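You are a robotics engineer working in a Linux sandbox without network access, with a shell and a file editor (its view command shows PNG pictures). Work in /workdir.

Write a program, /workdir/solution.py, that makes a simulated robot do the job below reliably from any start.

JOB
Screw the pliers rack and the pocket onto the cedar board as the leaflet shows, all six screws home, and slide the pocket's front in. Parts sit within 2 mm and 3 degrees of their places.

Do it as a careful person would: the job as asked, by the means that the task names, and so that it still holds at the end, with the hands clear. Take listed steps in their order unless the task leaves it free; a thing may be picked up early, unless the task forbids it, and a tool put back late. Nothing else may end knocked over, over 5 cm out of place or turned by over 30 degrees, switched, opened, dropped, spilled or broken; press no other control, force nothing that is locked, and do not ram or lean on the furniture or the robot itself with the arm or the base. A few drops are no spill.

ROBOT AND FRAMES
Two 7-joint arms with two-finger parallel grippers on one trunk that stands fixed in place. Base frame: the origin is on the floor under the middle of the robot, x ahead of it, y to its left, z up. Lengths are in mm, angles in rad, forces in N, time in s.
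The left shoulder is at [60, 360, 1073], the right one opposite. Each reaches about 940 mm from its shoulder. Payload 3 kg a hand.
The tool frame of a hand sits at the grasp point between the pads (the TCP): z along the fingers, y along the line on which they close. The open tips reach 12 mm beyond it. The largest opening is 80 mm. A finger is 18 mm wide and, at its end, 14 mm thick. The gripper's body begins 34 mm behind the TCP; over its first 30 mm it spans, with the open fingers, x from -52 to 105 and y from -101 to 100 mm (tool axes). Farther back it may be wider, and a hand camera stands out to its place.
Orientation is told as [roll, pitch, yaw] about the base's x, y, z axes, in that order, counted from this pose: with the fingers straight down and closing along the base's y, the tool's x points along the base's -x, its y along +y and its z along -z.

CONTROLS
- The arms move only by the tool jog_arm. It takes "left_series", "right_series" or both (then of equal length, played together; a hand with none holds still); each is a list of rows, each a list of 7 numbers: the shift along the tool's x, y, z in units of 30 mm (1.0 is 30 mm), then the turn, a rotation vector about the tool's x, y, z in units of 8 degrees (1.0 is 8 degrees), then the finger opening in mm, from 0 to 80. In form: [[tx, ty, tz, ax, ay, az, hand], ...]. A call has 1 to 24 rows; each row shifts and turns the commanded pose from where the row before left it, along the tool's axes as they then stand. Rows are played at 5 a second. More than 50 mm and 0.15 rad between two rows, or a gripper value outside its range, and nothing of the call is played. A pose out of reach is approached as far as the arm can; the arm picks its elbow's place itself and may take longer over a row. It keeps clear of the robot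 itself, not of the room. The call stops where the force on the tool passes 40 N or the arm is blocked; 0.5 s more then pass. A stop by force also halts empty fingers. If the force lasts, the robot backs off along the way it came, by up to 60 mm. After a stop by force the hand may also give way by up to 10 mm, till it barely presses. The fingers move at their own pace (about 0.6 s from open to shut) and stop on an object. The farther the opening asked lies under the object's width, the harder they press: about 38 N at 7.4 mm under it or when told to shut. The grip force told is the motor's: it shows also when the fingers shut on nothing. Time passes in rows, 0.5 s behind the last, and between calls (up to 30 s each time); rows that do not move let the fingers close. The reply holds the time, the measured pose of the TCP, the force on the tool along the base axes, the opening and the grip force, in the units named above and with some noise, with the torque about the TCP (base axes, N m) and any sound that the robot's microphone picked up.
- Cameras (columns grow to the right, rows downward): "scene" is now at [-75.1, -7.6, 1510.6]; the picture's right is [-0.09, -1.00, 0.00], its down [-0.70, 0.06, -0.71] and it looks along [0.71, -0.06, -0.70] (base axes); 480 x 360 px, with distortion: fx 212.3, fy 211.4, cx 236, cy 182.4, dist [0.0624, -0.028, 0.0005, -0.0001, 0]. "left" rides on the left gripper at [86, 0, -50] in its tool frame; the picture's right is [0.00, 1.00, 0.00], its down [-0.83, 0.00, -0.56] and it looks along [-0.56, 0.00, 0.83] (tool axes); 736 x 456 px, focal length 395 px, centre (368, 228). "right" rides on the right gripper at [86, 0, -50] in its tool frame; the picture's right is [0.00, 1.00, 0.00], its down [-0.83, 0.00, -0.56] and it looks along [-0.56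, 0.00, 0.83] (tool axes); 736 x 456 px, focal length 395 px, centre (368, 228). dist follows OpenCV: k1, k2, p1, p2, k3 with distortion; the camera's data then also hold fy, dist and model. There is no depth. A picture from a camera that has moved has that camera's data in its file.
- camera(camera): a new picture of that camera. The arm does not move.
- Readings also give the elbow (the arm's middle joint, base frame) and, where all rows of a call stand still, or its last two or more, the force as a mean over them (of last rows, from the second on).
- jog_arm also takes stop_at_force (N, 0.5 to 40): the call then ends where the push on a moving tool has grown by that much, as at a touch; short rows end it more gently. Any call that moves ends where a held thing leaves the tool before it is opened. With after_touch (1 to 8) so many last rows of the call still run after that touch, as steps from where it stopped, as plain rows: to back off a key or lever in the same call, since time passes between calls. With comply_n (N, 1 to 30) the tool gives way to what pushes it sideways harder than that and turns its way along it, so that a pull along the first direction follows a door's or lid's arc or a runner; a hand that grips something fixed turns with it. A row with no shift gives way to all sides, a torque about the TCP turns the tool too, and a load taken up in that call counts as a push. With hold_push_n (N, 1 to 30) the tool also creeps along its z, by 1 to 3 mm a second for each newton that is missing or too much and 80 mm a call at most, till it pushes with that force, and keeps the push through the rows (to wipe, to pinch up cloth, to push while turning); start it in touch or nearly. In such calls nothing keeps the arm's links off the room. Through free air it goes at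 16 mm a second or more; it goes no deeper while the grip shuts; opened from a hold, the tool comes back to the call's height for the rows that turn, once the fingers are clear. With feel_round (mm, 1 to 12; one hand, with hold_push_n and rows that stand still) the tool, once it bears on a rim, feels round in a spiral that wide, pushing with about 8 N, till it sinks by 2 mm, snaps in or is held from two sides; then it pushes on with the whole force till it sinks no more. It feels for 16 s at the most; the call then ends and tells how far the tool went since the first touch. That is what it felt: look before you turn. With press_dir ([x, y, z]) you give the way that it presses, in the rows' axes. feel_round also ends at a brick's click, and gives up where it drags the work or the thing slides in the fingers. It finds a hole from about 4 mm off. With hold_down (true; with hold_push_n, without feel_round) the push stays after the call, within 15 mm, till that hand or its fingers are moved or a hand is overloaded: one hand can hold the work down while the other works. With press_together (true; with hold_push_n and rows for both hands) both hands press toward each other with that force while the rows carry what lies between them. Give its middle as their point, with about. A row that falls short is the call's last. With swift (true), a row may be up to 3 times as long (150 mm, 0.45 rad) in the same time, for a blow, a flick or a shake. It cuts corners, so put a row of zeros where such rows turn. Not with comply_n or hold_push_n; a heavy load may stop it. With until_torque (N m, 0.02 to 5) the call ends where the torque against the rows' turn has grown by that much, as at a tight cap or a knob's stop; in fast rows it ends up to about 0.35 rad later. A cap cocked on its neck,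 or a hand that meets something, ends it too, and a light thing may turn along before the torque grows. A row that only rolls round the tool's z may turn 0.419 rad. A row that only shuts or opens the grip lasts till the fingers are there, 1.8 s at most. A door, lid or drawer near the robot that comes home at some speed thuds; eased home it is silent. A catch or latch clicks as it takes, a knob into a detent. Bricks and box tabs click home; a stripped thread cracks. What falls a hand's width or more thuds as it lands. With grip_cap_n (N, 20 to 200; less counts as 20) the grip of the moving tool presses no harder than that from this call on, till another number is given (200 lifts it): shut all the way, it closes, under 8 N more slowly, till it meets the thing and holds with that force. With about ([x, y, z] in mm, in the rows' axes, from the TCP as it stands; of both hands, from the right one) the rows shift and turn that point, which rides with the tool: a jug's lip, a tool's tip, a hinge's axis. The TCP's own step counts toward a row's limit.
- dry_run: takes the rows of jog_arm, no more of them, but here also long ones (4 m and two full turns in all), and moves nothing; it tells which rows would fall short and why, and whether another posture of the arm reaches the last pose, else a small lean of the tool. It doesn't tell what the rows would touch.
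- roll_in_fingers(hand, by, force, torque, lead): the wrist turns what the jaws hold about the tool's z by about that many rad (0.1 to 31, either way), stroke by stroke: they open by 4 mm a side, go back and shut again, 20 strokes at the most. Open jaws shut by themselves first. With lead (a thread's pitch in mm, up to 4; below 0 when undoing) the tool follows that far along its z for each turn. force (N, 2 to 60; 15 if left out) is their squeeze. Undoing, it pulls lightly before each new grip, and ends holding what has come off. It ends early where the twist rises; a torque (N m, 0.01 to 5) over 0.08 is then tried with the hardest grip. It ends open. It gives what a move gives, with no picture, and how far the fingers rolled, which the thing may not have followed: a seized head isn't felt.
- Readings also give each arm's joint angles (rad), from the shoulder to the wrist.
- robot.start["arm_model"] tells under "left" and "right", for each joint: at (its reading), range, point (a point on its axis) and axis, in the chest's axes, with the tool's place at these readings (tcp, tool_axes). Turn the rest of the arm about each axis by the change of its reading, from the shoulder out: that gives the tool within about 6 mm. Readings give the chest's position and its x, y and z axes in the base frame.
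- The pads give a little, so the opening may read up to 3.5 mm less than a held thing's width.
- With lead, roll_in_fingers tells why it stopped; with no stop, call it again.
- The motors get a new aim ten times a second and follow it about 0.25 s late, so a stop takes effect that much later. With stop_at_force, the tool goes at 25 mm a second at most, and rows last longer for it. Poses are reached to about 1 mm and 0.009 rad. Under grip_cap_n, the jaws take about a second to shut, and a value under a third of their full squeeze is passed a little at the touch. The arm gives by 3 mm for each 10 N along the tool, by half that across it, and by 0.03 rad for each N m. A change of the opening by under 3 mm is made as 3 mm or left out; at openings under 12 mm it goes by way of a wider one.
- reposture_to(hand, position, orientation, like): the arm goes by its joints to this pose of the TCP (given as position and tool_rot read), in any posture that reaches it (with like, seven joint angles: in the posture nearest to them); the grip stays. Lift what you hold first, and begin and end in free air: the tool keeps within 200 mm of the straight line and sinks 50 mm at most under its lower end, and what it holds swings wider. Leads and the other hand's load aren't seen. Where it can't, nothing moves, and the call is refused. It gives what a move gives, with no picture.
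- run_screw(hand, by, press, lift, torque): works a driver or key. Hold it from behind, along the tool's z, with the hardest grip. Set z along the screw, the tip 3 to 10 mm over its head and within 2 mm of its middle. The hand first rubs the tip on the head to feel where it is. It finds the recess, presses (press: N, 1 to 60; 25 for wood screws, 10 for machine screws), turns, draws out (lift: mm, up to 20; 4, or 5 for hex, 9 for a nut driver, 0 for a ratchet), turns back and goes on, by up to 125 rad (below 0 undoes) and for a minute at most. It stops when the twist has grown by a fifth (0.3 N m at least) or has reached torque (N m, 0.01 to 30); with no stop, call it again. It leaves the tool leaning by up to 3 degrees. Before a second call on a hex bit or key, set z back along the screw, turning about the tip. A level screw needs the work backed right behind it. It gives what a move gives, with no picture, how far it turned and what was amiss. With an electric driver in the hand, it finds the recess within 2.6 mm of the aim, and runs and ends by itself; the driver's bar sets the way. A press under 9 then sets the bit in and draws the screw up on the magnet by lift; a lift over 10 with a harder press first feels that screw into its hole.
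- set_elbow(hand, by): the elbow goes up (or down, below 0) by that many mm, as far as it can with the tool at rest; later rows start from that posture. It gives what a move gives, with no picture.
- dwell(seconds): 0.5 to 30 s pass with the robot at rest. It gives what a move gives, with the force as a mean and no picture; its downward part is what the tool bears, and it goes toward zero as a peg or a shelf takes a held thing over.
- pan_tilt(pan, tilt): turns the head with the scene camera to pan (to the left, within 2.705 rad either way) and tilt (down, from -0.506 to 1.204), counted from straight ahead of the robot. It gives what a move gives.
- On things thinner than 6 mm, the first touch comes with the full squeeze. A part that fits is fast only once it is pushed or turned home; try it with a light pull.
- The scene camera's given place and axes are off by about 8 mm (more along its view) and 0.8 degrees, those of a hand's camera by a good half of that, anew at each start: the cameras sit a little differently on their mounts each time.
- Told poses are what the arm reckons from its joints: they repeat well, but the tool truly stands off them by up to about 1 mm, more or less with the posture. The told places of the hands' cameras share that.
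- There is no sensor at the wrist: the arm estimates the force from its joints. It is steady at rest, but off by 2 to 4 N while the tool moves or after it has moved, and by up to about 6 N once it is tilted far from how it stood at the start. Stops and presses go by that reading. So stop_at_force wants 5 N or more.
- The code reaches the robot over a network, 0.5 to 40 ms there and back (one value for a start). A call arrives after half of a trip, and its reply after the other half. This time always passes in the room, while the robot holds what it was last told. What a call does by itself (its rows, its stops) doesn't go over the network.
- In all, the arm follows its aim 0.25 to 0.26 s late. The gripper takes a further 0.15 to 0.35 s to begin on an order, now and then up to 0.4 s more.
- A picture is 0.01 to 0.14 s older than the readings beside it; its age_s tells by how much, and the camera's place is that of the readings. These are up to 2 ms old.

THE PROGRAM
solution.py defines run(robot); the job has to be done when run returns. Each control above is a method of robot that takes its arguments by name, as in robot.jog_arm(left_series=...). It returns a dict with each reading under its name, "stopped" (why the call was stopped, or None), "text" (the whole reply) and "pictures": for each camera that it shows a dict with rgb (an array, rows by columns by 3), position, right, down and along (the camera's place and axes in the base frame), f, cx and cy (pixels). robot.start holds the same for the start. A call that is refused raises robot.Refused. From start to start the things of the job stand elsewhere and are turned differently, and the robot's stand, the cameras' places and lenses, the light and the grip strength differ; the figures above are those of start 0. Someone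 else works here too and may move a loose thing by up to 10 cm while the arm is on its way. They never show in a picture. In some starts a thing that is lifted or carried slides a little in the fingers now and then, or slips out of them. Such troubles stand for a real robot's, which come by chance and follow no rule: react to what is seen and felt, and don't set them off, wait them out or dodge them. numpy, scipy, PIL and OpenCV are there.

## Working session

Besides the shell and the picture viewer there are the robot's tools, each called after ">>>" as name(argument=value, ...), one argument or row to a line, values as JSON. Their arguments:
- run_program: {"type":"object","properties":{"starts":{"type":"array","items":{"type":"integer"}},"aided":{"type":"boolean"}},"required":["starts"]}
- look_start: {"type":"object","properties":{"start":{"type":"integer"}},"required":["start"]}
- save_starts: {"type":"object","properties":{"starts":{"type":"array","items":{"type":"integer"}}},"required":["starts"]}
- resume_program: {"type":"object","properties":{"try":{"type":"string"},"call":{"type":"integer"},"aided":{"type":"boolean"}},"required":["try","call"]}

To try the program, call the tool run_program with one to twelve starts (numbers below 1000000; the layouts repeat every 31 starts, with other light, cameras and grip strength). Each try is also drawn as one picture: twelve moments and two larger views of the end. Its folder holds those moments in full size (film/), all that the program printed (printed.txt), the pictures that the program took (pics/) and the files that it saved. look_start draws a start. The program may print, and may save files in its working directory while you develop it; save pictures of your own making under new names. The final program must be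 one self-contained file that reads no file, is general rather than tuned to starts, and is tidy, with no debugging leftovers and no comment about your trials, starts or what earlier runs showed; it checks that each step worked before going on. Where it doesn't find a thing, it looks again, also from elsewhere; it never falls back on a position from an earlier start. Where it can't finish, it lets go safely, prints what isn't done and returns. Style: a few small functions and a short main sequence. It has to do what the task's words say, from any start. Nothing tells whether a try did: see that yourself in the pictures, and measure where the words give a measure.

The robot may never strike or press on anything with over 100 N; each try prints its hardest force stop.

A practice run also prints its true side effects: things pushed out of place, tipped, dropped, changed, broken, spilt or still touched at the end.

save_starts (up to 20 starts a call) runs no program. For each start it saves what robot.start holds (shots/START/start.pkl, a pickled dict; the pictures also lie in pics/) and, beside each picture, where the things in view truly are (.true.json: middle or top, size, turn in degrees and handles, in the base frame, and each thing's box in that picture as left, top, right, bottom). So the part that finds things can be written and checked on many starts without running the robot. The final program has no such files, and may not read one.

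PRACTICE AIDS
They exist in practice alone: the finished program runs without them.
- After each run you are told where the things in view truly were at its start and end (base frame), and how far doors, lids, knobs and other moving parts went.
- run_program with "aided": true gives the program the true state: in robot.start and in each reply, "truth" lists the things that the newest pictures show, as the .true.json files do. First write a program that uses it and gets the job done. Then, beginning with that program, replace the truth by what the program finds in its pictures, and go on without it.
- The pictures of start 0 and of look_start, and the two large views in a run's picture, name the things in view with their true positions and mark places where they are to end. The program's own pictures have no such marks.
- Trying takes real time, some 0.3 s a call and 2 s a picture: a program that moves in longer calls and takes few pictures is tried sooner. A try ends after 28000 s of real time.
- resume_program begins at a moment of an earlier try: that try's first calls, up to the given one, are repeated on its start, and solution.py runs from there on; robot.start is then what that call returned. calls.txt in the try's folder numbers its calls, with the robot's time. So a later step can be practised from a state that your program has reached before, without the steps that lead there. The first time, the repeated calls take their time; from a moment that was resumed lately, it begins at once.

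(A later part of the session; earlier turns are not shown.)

```bash
cd /workdir; cat dev/p3.py; cat dev/lk.py; cat dev/t.sh; dev/t.sh 053_197 328 352 200
```

```text
# ---------------------------------------------------------------- finding the things

PARTS = [BAR, FRONT, SPACER, SPACER, BLOCK, BLOCK]
OUTLOOKS = [(500, 220, 1100, 0), (540, 340, 1060, 0.25), (560, 140, 1080, 0), (560, 380, 1060, 0), (420, 260, 1140, 0.15)]


class Bench:
    """The robot's two arms and what is known of the table and the things on it."""

    def __init__(self, robot):
        self.robot, self.table, self.outlooks = robot, Table(), itertools.cycle(OUTLOOKS)
        self.arms = self.left, self.right = Arm(robot, 'left'), Arm(robot, 'right')
        self.things = [Thing(shape) for shape in (BOARD, HOLDER, STAND, *PARTS)]
        self.board, self.holder, self.stand = self.things[:3]
        self.aim_errors = [np.zeros(3)]

    def all(self, kind):
        return [thing for thing in self.things if thing.kind is kind]

    def loose(self):
        return [thing for thing in self.things if thing.kind in PARTS and thing.carrier is None]

    def held(self, arm):
        return next((thing for thing in self.things if thing.carrier is arm), None)

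    def use(self, arm):
        """Gets the other arm out of this one's way."""
        (self.left if arm is self.right else self.right).retire()
        if arm.wound_up:
            arm.retire()
        return arm

    def lost(self):
        return [thing for thing in self.things if thing.local is NOWHERE]

    def part_at(self, *places):
        """The part that is mounted at one of these places of the board, if there is one."""
        return next((part for part in self.things for place in places
                     if part.carrier is self.board and apart(part.local, place)[0] < 14), None)


def move_both(bench, ways, pace=40.0, **options):
    """Takes both hands through their poses in step."""
    poses = [[arm.pose] for arm in bench.arms]
    for goals in zip(*ways):
        count = max(arm.steps(way[-1], goal, pace) for arm, way, goal in zip(bench.arms, poses, goals))
        for arm, way, goal in zip(bench.arms, poses, goals):
            way += arm.way(way[-1], goal, count)
    series = {f'{arm.side}_series': arm.rows(way[1:] + way[-1:]) for arm, way in zip(bench.arms, poses)}
    for first in range(0, len(poses[0]), 24):
        reply = bench.robot.jog_arm(**{name: rows[first:first + 24] for name, rows in series.items()}, **options)
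        for arm in bench.arms:
            arm.note(reply)
        require(not reply['stopped'], str(reply['stopped']).split(';')[0])


def find_lost(bench, views):
    """Gives the lost things the places where these views show them."""
    for kind in dict.fromkeys(thing.kind for thing in bench.lost()):
        lost = [thing for thing in bench.lost() if thing.kind is kind]
        found = [seen for view in views for shape in lost[0].forms for seen in sightings(view, shape, bench.table)]
        for _, seen in sorted(found, key=lambda sighting: -sighting[0]):
            in_reach = kind not in PARTS or norm(seen.middle - bench.left.shoulder) < 1040
            if lost and in_reach and all(seen.gap(other) > -6 for other in bench.things if other.carrier is None):
                lost[-1].shape = seen.shape
                lost.pop().put(seen.pose)
                log('found', kind.name, desc(seen.pose)[:4], round(_, 2), '' if seen.shape is kind else 'SIDEWAYS')


def look_at(bench, point, distance, yaw):
    """A view of that point by the left camera."""
    arm = bench.use(bench.left)
    arm.travel(arm.sight(point, distance, yaw), CARRY + 40)
    return arm.look(bench.things)


def search_near(bench, part):
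    """Looks for a dropped part by its edges alone, since it may lie on wood of its own colour."""
    x, y, _ = part.last_seen
    target = np.array([x, y, TABLE + 20])
    views = [look_at(bench, target, 250, bench.left.bearing(target) + turn) for turn in (-0.5, 0.5)]
    levels = {TABLE} | {round(thing.top) for thing in bench.things if thing.distance(target) < 70 and thing.top < TABLE + 55}
    yaws = np.arange(0, 2 * np.pi if part.kind is FRONT else np.pi, 0.32)
    places, found = grid(frame(x, y), 48, 16).reshape(-1, 3), []
    for guess in map(Thing, part.forms):
        fits = [fit(views[0], guess, 11, start=frame(*place + level * UP, yaw))
                for place, level, yaw in itertools.product(places, levels, yaws)]
        for pose, _ in sorted(fits, key=lambda found: -found[1] * share_shown(views[0], guess, found[0]))[:25]:
            for view in views * 2:
                pose = fit(view, guess, 2, fine=ANYHOW, start=pose)[0]
            merit = sum(fit(view, guess, 0, start=pose)[1] * share_shown(view, guess, pose) for view in views)
            log('near', desc(pose), round(_, 2), round(merit, 2))
            if merit > 1.15 and all(twin.distance(pose[:3, 3]) > 0 for twin in bench.all(part.kind)):
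                found.append((merit, guess.shape, pose))
    if found:
        _, part.shape, pose = max(found, key=lambda sighting: sighting[0])
        part.put(pose)


def survey(bench):
    """Checks the places of the known things and finds the others, from one outlook after another."""
    unchecked = [thing for thing in bench.things if thing.carrier is None and thing not in bench.lost()]
    for x, y, z, tilt in itertools.islice(bench.outlooks, len(OUTLOOKS)):
        move_both(bench, [[hand_at((x, y * arm.sign, z), 0, tilt)] for arm in bench.arms])
        views = [arm.look(bench.things) for arm in bench.arms]
        for view in views:
            bench.table.extend(view)
        for thing in list(unchecked):
            facing = [view for view in views if share_shown(view, thing, thing.pose) > 0.65]
            if facing:
                unchecked.remove(thing)
                if not any(confirm(view, thing, 10) for view in sorted(facing, key=lambda v: apart(v.tool, thing.pose))):
                    thing.lose()
        find_lost(bench, views)
        if not bench.lost():
            return
    for part in bench.lost():
        if part.kind in PARTS and part.last_seen is not None:
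            search_near(bench, part)
    require(not bench.lost(), 'not found: ' + ', '.join(thing.shape.name for thing in bench.lost()))


def pilots_seen(view, board):
    """The board's pilot holes that the view shows, with their pixels, allowing for a camera that sits far off its place."""
    starts = [frame(*shift * view.camera[:3, 2]) @ board.pose for shift in range(-24, 25, 8)]
    pose, match = max((fit(view, board, 14, fine=ANYHOW, start=start) for start in starts), key=lambda found: found[1])
    dots = [(view, hole, pilot_pixel(view, board, pose, hole)) for hole in PILOTS if match > 0.5]
    return [dot for dot in dots if dot[2] is not None]


def calibrate(bench, arm):
    """Works out how the hand's camera sits on its mount, from several looks at the pilot holes."""
    board, arm.mount = bench.board, nominal_mount()
    start = raised(board.pose, TABLE - board.pose[2, 3])
    target = apply(start, [-55 if bench.use(arm) is bench.left else 50, 10, 16])
    ahead, dots = (arm.bearing(target) + yaw_of(start) + QUARTER) / 2, []
    for turn, distance, tilt in [(0, 340, -0.3), (0.8, 270, 0), (0, 270, 0.25), (-0.8, 270, 0), (0, 210, -0.2)]:
        arm.travel(arm.sight(target, distance, ahead + turn, tilt), 0)
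        dots += pilots_seen(arm.look(bench.things), board)
    require(len(dots) >= 10, 'the pilot holes of the board are not seen')

    def misses(numbers):
        arm.mount = nominal_mount() @ frame(*numbers[:3], *numbers[3:6] / 200)
        board.put(start @ frame(*numbers[6:9], numbers[9] / 200))
        seen = [(view.on_plane(pixel, board.pose[2, 3] + hole[2]) - apply(board.pose, hole))[:2]
                for view, hole, pixel in dots]
        return np.concatenate([np.arcsinh(4 * np.ravel(seen)) / 4, 0.02 * numbers[:6], 0.2 * numbers[8:9]])

    result = least_squares(misses, np.zeros(10))
    log('calib', arm.side, len(dots), result.x.round(2).tolist(), np.percentile(np.abs(result.fun[:-7]), [50, 90, 100]).round(2))
    require(np.percentile(np.abs(misses(result.x)), 80) < 0.4, f'the looks of the {arm.side} camera do not agree')
    board.put(raised(board.pose, TABLE - board.pose[2, 3]))
    arm.calibrated = True


def sights_of(arm, part):
    """Poses from which the camera sees a spacer's top or both sides of a block; none if they are out of reach."""
    along = wrap(2 * (yaw_of(part.pose) - arm.bearing(part.middle))) / 2 + arm.bearing(part.middle)
    try:
        return [arm.sight(part.middle, 190, along + turn, tilt)
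                for turn, tilt in ([(-0.7, 0.15), (0.7, 0.15)] if part.kind is BLOCK else [(0, -0.2)])]
    except Setback:
        return []


def inspect(bench, part):
    """Looks at a spacer or block to tell which way round it lies; False if its countersink is not on top."""
    arm, holes, grooves = bench.use(bench.left), [], []
    for sight in sights_of(arm, part):
        arm.travel(sight, TABLE + 90)
        view = arm.look(bench.things)
        expect(view, part, 12)
        ways_round = [part.pose, part.pose @ frame(yaw=np.pi)]
        holes.append([hole_radius(view, pose @ frame(20 * (part.kind is SPACER), 0, 20)) for pose in ways_round])
        grooves.append([groove_shade(view, part, pose) for pose in ways_round])
    log('marks', part.shape.name, np.round(holes, 1).tolist(), np.round(grooves, 2).tolist())
    if len(part.forms) > 1 and (part.shape is not part.kind or np.max(holes) < 3.2):
        return False
    marks = np.max(grooves if part.kind is BLOCK else holes, axis=0)
    part.put(ways_round[marks.argmax()])
    part.known = marks.max() > 1.3 * marks.min() + 0.06
    return True
from t_drv import *
import re
def cams(run):
    """all camera calls: (file, side, call no, following log lines, opening)"""
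    R=f'/workdir/runs/{run}/'; L=open(R+'trace.txt').read().split('\n')
    fs=sorted((f for f in glob.glob(R+'pics/*.png') if '/000_' not in f),key=lambda f:int(f.split('/')[-1].split('_')[0])); out=[]; op={'left':80,'right':80}; k=0
    for i,l in enumerate(L):
        m=re.match(r"  #(\d+) camera \{'camera': '(\w+)'",l)
        if m:
            fol=list(itertools.takewhile(lambda x:not x.startswith('  #'),L[i+1:i+30])); out.append((fs[k],m[2],int(m[1]),fol,op[m[2]])); k+=1
        elif l.startswith('  #'):
            sides=re.findall(r"'(left|right)':",l); os_=re.findall(r' o([\d.]+) g',l)
            for s,o in zip(sides,os_): op[s]=float(o)
    return out
_at={}
def tool_at(run,n,side):
    if run not in _at:
        last={}; at={}
        for l in open(f'/workdir/runs/{run}/trace.txt').read().split('\n'):
            m=re.match(r"  #(\d+) (\w+) (\{.*?\})",l)
            if not m: continue
            sides=re.findall(r"'(left|right)'",m[3]); ps=re.findall(r'\| (\[.*?\]) (\[.*?\])',l)
            for s,(p,r) in zip(sides,ps): r=eval(r); last[s]=frame(*eval(p),r[2],r[1],r[0])@DOWN
            at[int(m[1])]=dict(last)
        _at[run]=at
    return _at[run][n][side]
def view_of(b,run,c):
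    f,s,n,fol,o=c; a=getattr(b,s); p=loadpic(f); a.pose=tool_at(run,n,s).copy(); a.pose[:3,:3]=told_tool(p)[:3,:3]; a.opening=o; return View(p,a,b.things)
def state(run,n,after=False):
    R=f'/workdir/runs/{run}/'; sts=sorted(int(re.search(r'state_(\d+)',f)[1]) for f in glob.glob(R+'state_*.pkl'))
    return load_state(None,R+f'state_{min(s for s in sts if s>=n) if after else max(s for s in sts if s<n)}.pkl')
def pose_in(l):
    x=eval(re.search(r'\[.*?\]',l)[0]); return frame(*x[:3],np.radians(x[3]))
if __name__=='__main__':
    run=sys.argv[1].replace('_','_start'); ns=[int(a) for a in sys.argv[2:]]; ims=[]
    for f,s,n,fol,o in cams(run):
        if n in ns: ims.append(loadpic(f)['rgb']); print(n,f[-14:],fol[:2])
    mont(ims,'/workdir/pics/m.png',cols=2)
#!/bin/bash
# t.sh RUNDIR-suffix FROM TO [all]: trace between calls
python3 - "$@" <<'P'
import sys,re,glob
d=glob.glob('/workdir/runs/'+sys.argv[1].replace('_','_start'))[0]; a,b=int(sys.argv[2]),int(sys.argv[3]); n=0
for l in open(d+'/trace.txt'):
    m=re.match(r'  #(\d+) ',l)
    if m: n=int(m[1])
    l=re.sub(r'(left|right) joints allow a turn[^]]*\]','',l.rstrip()).replace('np.float64','').replace('jog_arm ','')
    if a<=n<=b and ' camera ' not in l and (len(sys.argv)>4 or not m): print(l[:int(sys.argv[4]) if len(sys.argv)>4 else 150])
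P
confirm grooved block [807.1, 284.3, 740.0, -148.38] [1.72 0.01 0.94 0.82]
marks grooved block [[3.8, 3.8], [4.2, 4.2]] [[0.31, 0.0], [0.0, 0.0]]
  #329 {'left': 13} t=531.1 | [675.2, 259.7, 803.2] [-0.002, 0.002, -0.01] F[-0.1, -0.6, 0.2] T[0.13, 0.05, -0.01] o50.2 g0.0 J[0.1, 0.6, 0.0, 1.9, -0.0, 0.6, 0.2] 
confirm grooved block [675.2, 261.0, 740.0, -0.84] [1.2  0.   0.93 0.43]
ends 0.99
  #331 {'left': 4} t=532.5 | [675.2, 260.7, 783.3] [-0.002, 0.0, -0.01] F[-0.7, -0.1, 0.3] T[0.05, 0.06, -0.02] o50.2 g0.1 J[0.1, 0.7, 0.0, 1.9, -0.0, 0.6, 0.2] 
   settle [ 0.03  0.28 -0.3 ] 0.19
  #332 {'left': 4} t=533.9 | [675.1, 261.3, 763.5] [-0.002, 0.002, -0.019] F[-0.1, -0.1, 0.5] T[0.13, 0.02, -0.07] o50.2 g0.1 J[0.1, 0.7, 0.0, 1.9, -0.0, 0.5, 0.2] 
  #333 {'left': 4, 'stop_at_force': 15} t=535.2 | [675.6, 261.0, 757.7] [0.007, 0.002, -0.019] F[0.6, 0.3, 0.3] T[0.08, 0.12, -0.07] o50.2 g0.0 J[0.1, 0.7, 0.0, 1.9, -0.0, 0.5, 0.2] 
  #334 {'left': 5} t=537.1 | [675.6, 260.8, 758.1] [0.007, 0.002, -0.019] F[0.4, 0.0, 0.0] T[0.03, 0.05, -0.13] o25.4 g40.2 J[0.1, 0.7, 0.0, 1.9, -0.0, 0.5, 0.2] 
grasp [-0.7, 1.5, 0.0, -0.42, 0.0, 0.0] [-1.1, 1.5, -0.1, -0.16, -0.06, -0.37] 0.5
  #336 {'left': 6} t=538.8 | [675.0, 261.2, 797.9] [0.007, 0.002, -0.019] F[0.8, -0.5, -1.6] T[0.13, 0.0, -0.05] o25.4 g39.9 J[0.1, 0.6, 0.0, 1.9, -0.0, 0.6, 0.2] 
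  #337 {'left': 15} t=542.4 | [666.6, -6.2, 816.2] [-0.005, -0.005, 0.013] F[0.5, 0.6, -1.4] T[-0.12, 0.02, 0.11] o25.4 g40.0 J[0.5, 0.8, 0.1, 1.5, -0.1, 0.8, 0.6] 
hold grooved block [-3.6, 0.6, 6.8, 0.4, -5.77, 1.17] 0.09 0.45
confirm board [674.8, 30.3, 738.6, -89.66] [2.47 0.01 0.86 0.54]
  #339 {'left': 7} t=544.6 | [681.3, -36.3, 777.7] [-0.021, 0.087, 0.005] F[-2.3, 2.6, 10.6] T[0.1, -0.24, 0.0] o25.4 g39.6 J[0.5, 1.0, 0.1, 1.2, -0.0, 1.0, 0.6] 
   settle [-1.52  0.19 -6.23] 0.46
  #340 {'left': 4} t=545.9 | [680.3, -36.4, 774.7] [-0.023, 0.089, 0.005] F[-3.3, 2.0, 15.3] T[0.36, -0.07, -0.03] o25.4 g40.2 J[0.5, 1.0, 0.1, 1.2, -0.0, 0.9, 0.6] 
   settle [-0.5   0.31 -3.24] 0.47
  #341 {'left': 4} t=547.2 | [680.4, -36.6, 774.6] [-0.019, 0.092, 0.007] F[-3.3, 2.2, 18.9] T[0.42, 0.21, -0.09] o25.4 g40.1 J[0.5, 1.0, 0.1, 1.2, -0.0, 1.0, 0.6] 
   settle [-0.57  0.47 -3.15] 0.56
  #342 {'left': 4} t=548.5 | [680.4, -36.7, 774.4] [-0.019, 0.091, 0.007] F[-1.6, 1.8, 20.6] T[0.44, 0.23, -0.09] o25.4 g40.1 J[0.5, 1.0, 0.1, 1.2, -0.0, 1.0, 0.6] 
   settle [-0.58  0.57 -2.95] 0.56
  #343 {'left': 4} t=549.9 | [680.4, -36.8, 774.3] [-0.019, 0.087, 0.011] F[-2.0, 0.7, 22.5] T[0.43, 0.2, -0.1] o25.4 g39.9 J[0.5, 1.0, 0.1, 1.2, -0.0, 0.9, 0.6] 
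   settle [-0.62  0.69 -2.83] 0.78
  #344 {'left': 4} t=551.2 | [680.4, -36.8, 774.2] [-0.019, 0.094, 0.007] F[-2.3, 1.7, 26.6] T[0.42, -0.06, -0.16] o25.4 g39.7 J[0.5, 1.0, 0.1, 1.2, -0.0, 1.0, 0.6] 
   settle [-0.54  0.67 -2.76] 0.56
  #345 {'left': 4} t=552.5 | [680.6, -36.9, 773.8] [-0.021, 0.094, 0.007] F[-3.4, 2.7, 29.8] T[0.36, -0.04, -0.11] o25.4 g39.7 J[0.5, 1.0, 0.1, 1.2, -0.0, 1.0, 0.6] 
   settle [-0.74  0.8  -2.36] 0.57
  #346 {'left': 4} t=553.8 | [680.6, -36.9, 773.7] [-0.024, 0.094, 0.007] F[-1.3, 0.7, 31.0] T[0.39, -0.08, -0.16] o25.4 g40.0 J[0.5, 1.0, 0.1, 1.2, -0.0, 1.0, 0.6] 
   settle [-0.74  0.83 -2.26] 0.59
  #347 {'left': 5, 'stop_at_force': 20} t=555.0 | [680.8, -36.8, 772.3] [-0.021, 0.094, 0.009] F[0.4, 0.6, 2.0] T[0.12, 0.12, 0.04] o25.7 g39.9 J[0.5, 1.0, 0.1, 1.2, -0.0, 1.0, 0.6]  stops so far: 1, 
  #348 {'left': 3, 'hold_push_n': 7, 'press_dir': [-0.09, 0.02, 1.0]} t=556.1 | [681.6, -37.1, 772.3] [-0.021, 0.09, 0.009] F[0.7, 0.8, 5.5] T[0.09, 0.39, 0.02] o25.7 g40.2 J[0.5, 1.0, 0.1, 1.2, -0.0,
proud 6.89 ((2.36750108913944), (7.138107066472344))
  #349 {'left': 3, 'hold_push_n': 10, 'press_dir': [-0.09, 0.02, 1.0], 'feel_round': 2.5} t=572.9 | [679.4, -39.4, 772.0] [-0.026, 0.094, 0.002] F[-0.2, -4.9, 8.7] T[0.36, 0.21, 0.07] o25.7 g39.9 J[0.
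felt ((3.5270494935280676), (6.8029699588121275))
  #350 {'left': 3} t=575.0 | [679.4, -39.6, 772.2] [-0.024, 0.094, 0.002] F[1.1, -1.4, 0.5] T[0.34, 0.05, 0.03] o35.6 g0.2 J[0.5, 1.0, 0.1, 1.2, -0.0, 1.0, 0.6]  stops so far: 1, the hardest at 57 N
  #351 {'left': 5} t=576.5 | [679.1, -36.5, 817.4] [-0.024, 0.094, 0.012] F[1.4, -0.2, -0.9] T[0.11, 0.21, 0.06] o35.6 g0.1 J[0.5, 0.9, 0.1, 1.3, -0.0, 1.0, 0.6]  stops so far: 1, the hardest at 57 N
confirm board [677.4, 27.4, 738.9, -89.35] [3.94 0.01 0.86 0.51]
ends 0.98
mounted grooved block [0.3, 0.2, -0.4, -0.06, -0.04, -0.15] [0.43 0.47 0.89]
STATE 352
=== STEP drive a screw of the left block
```

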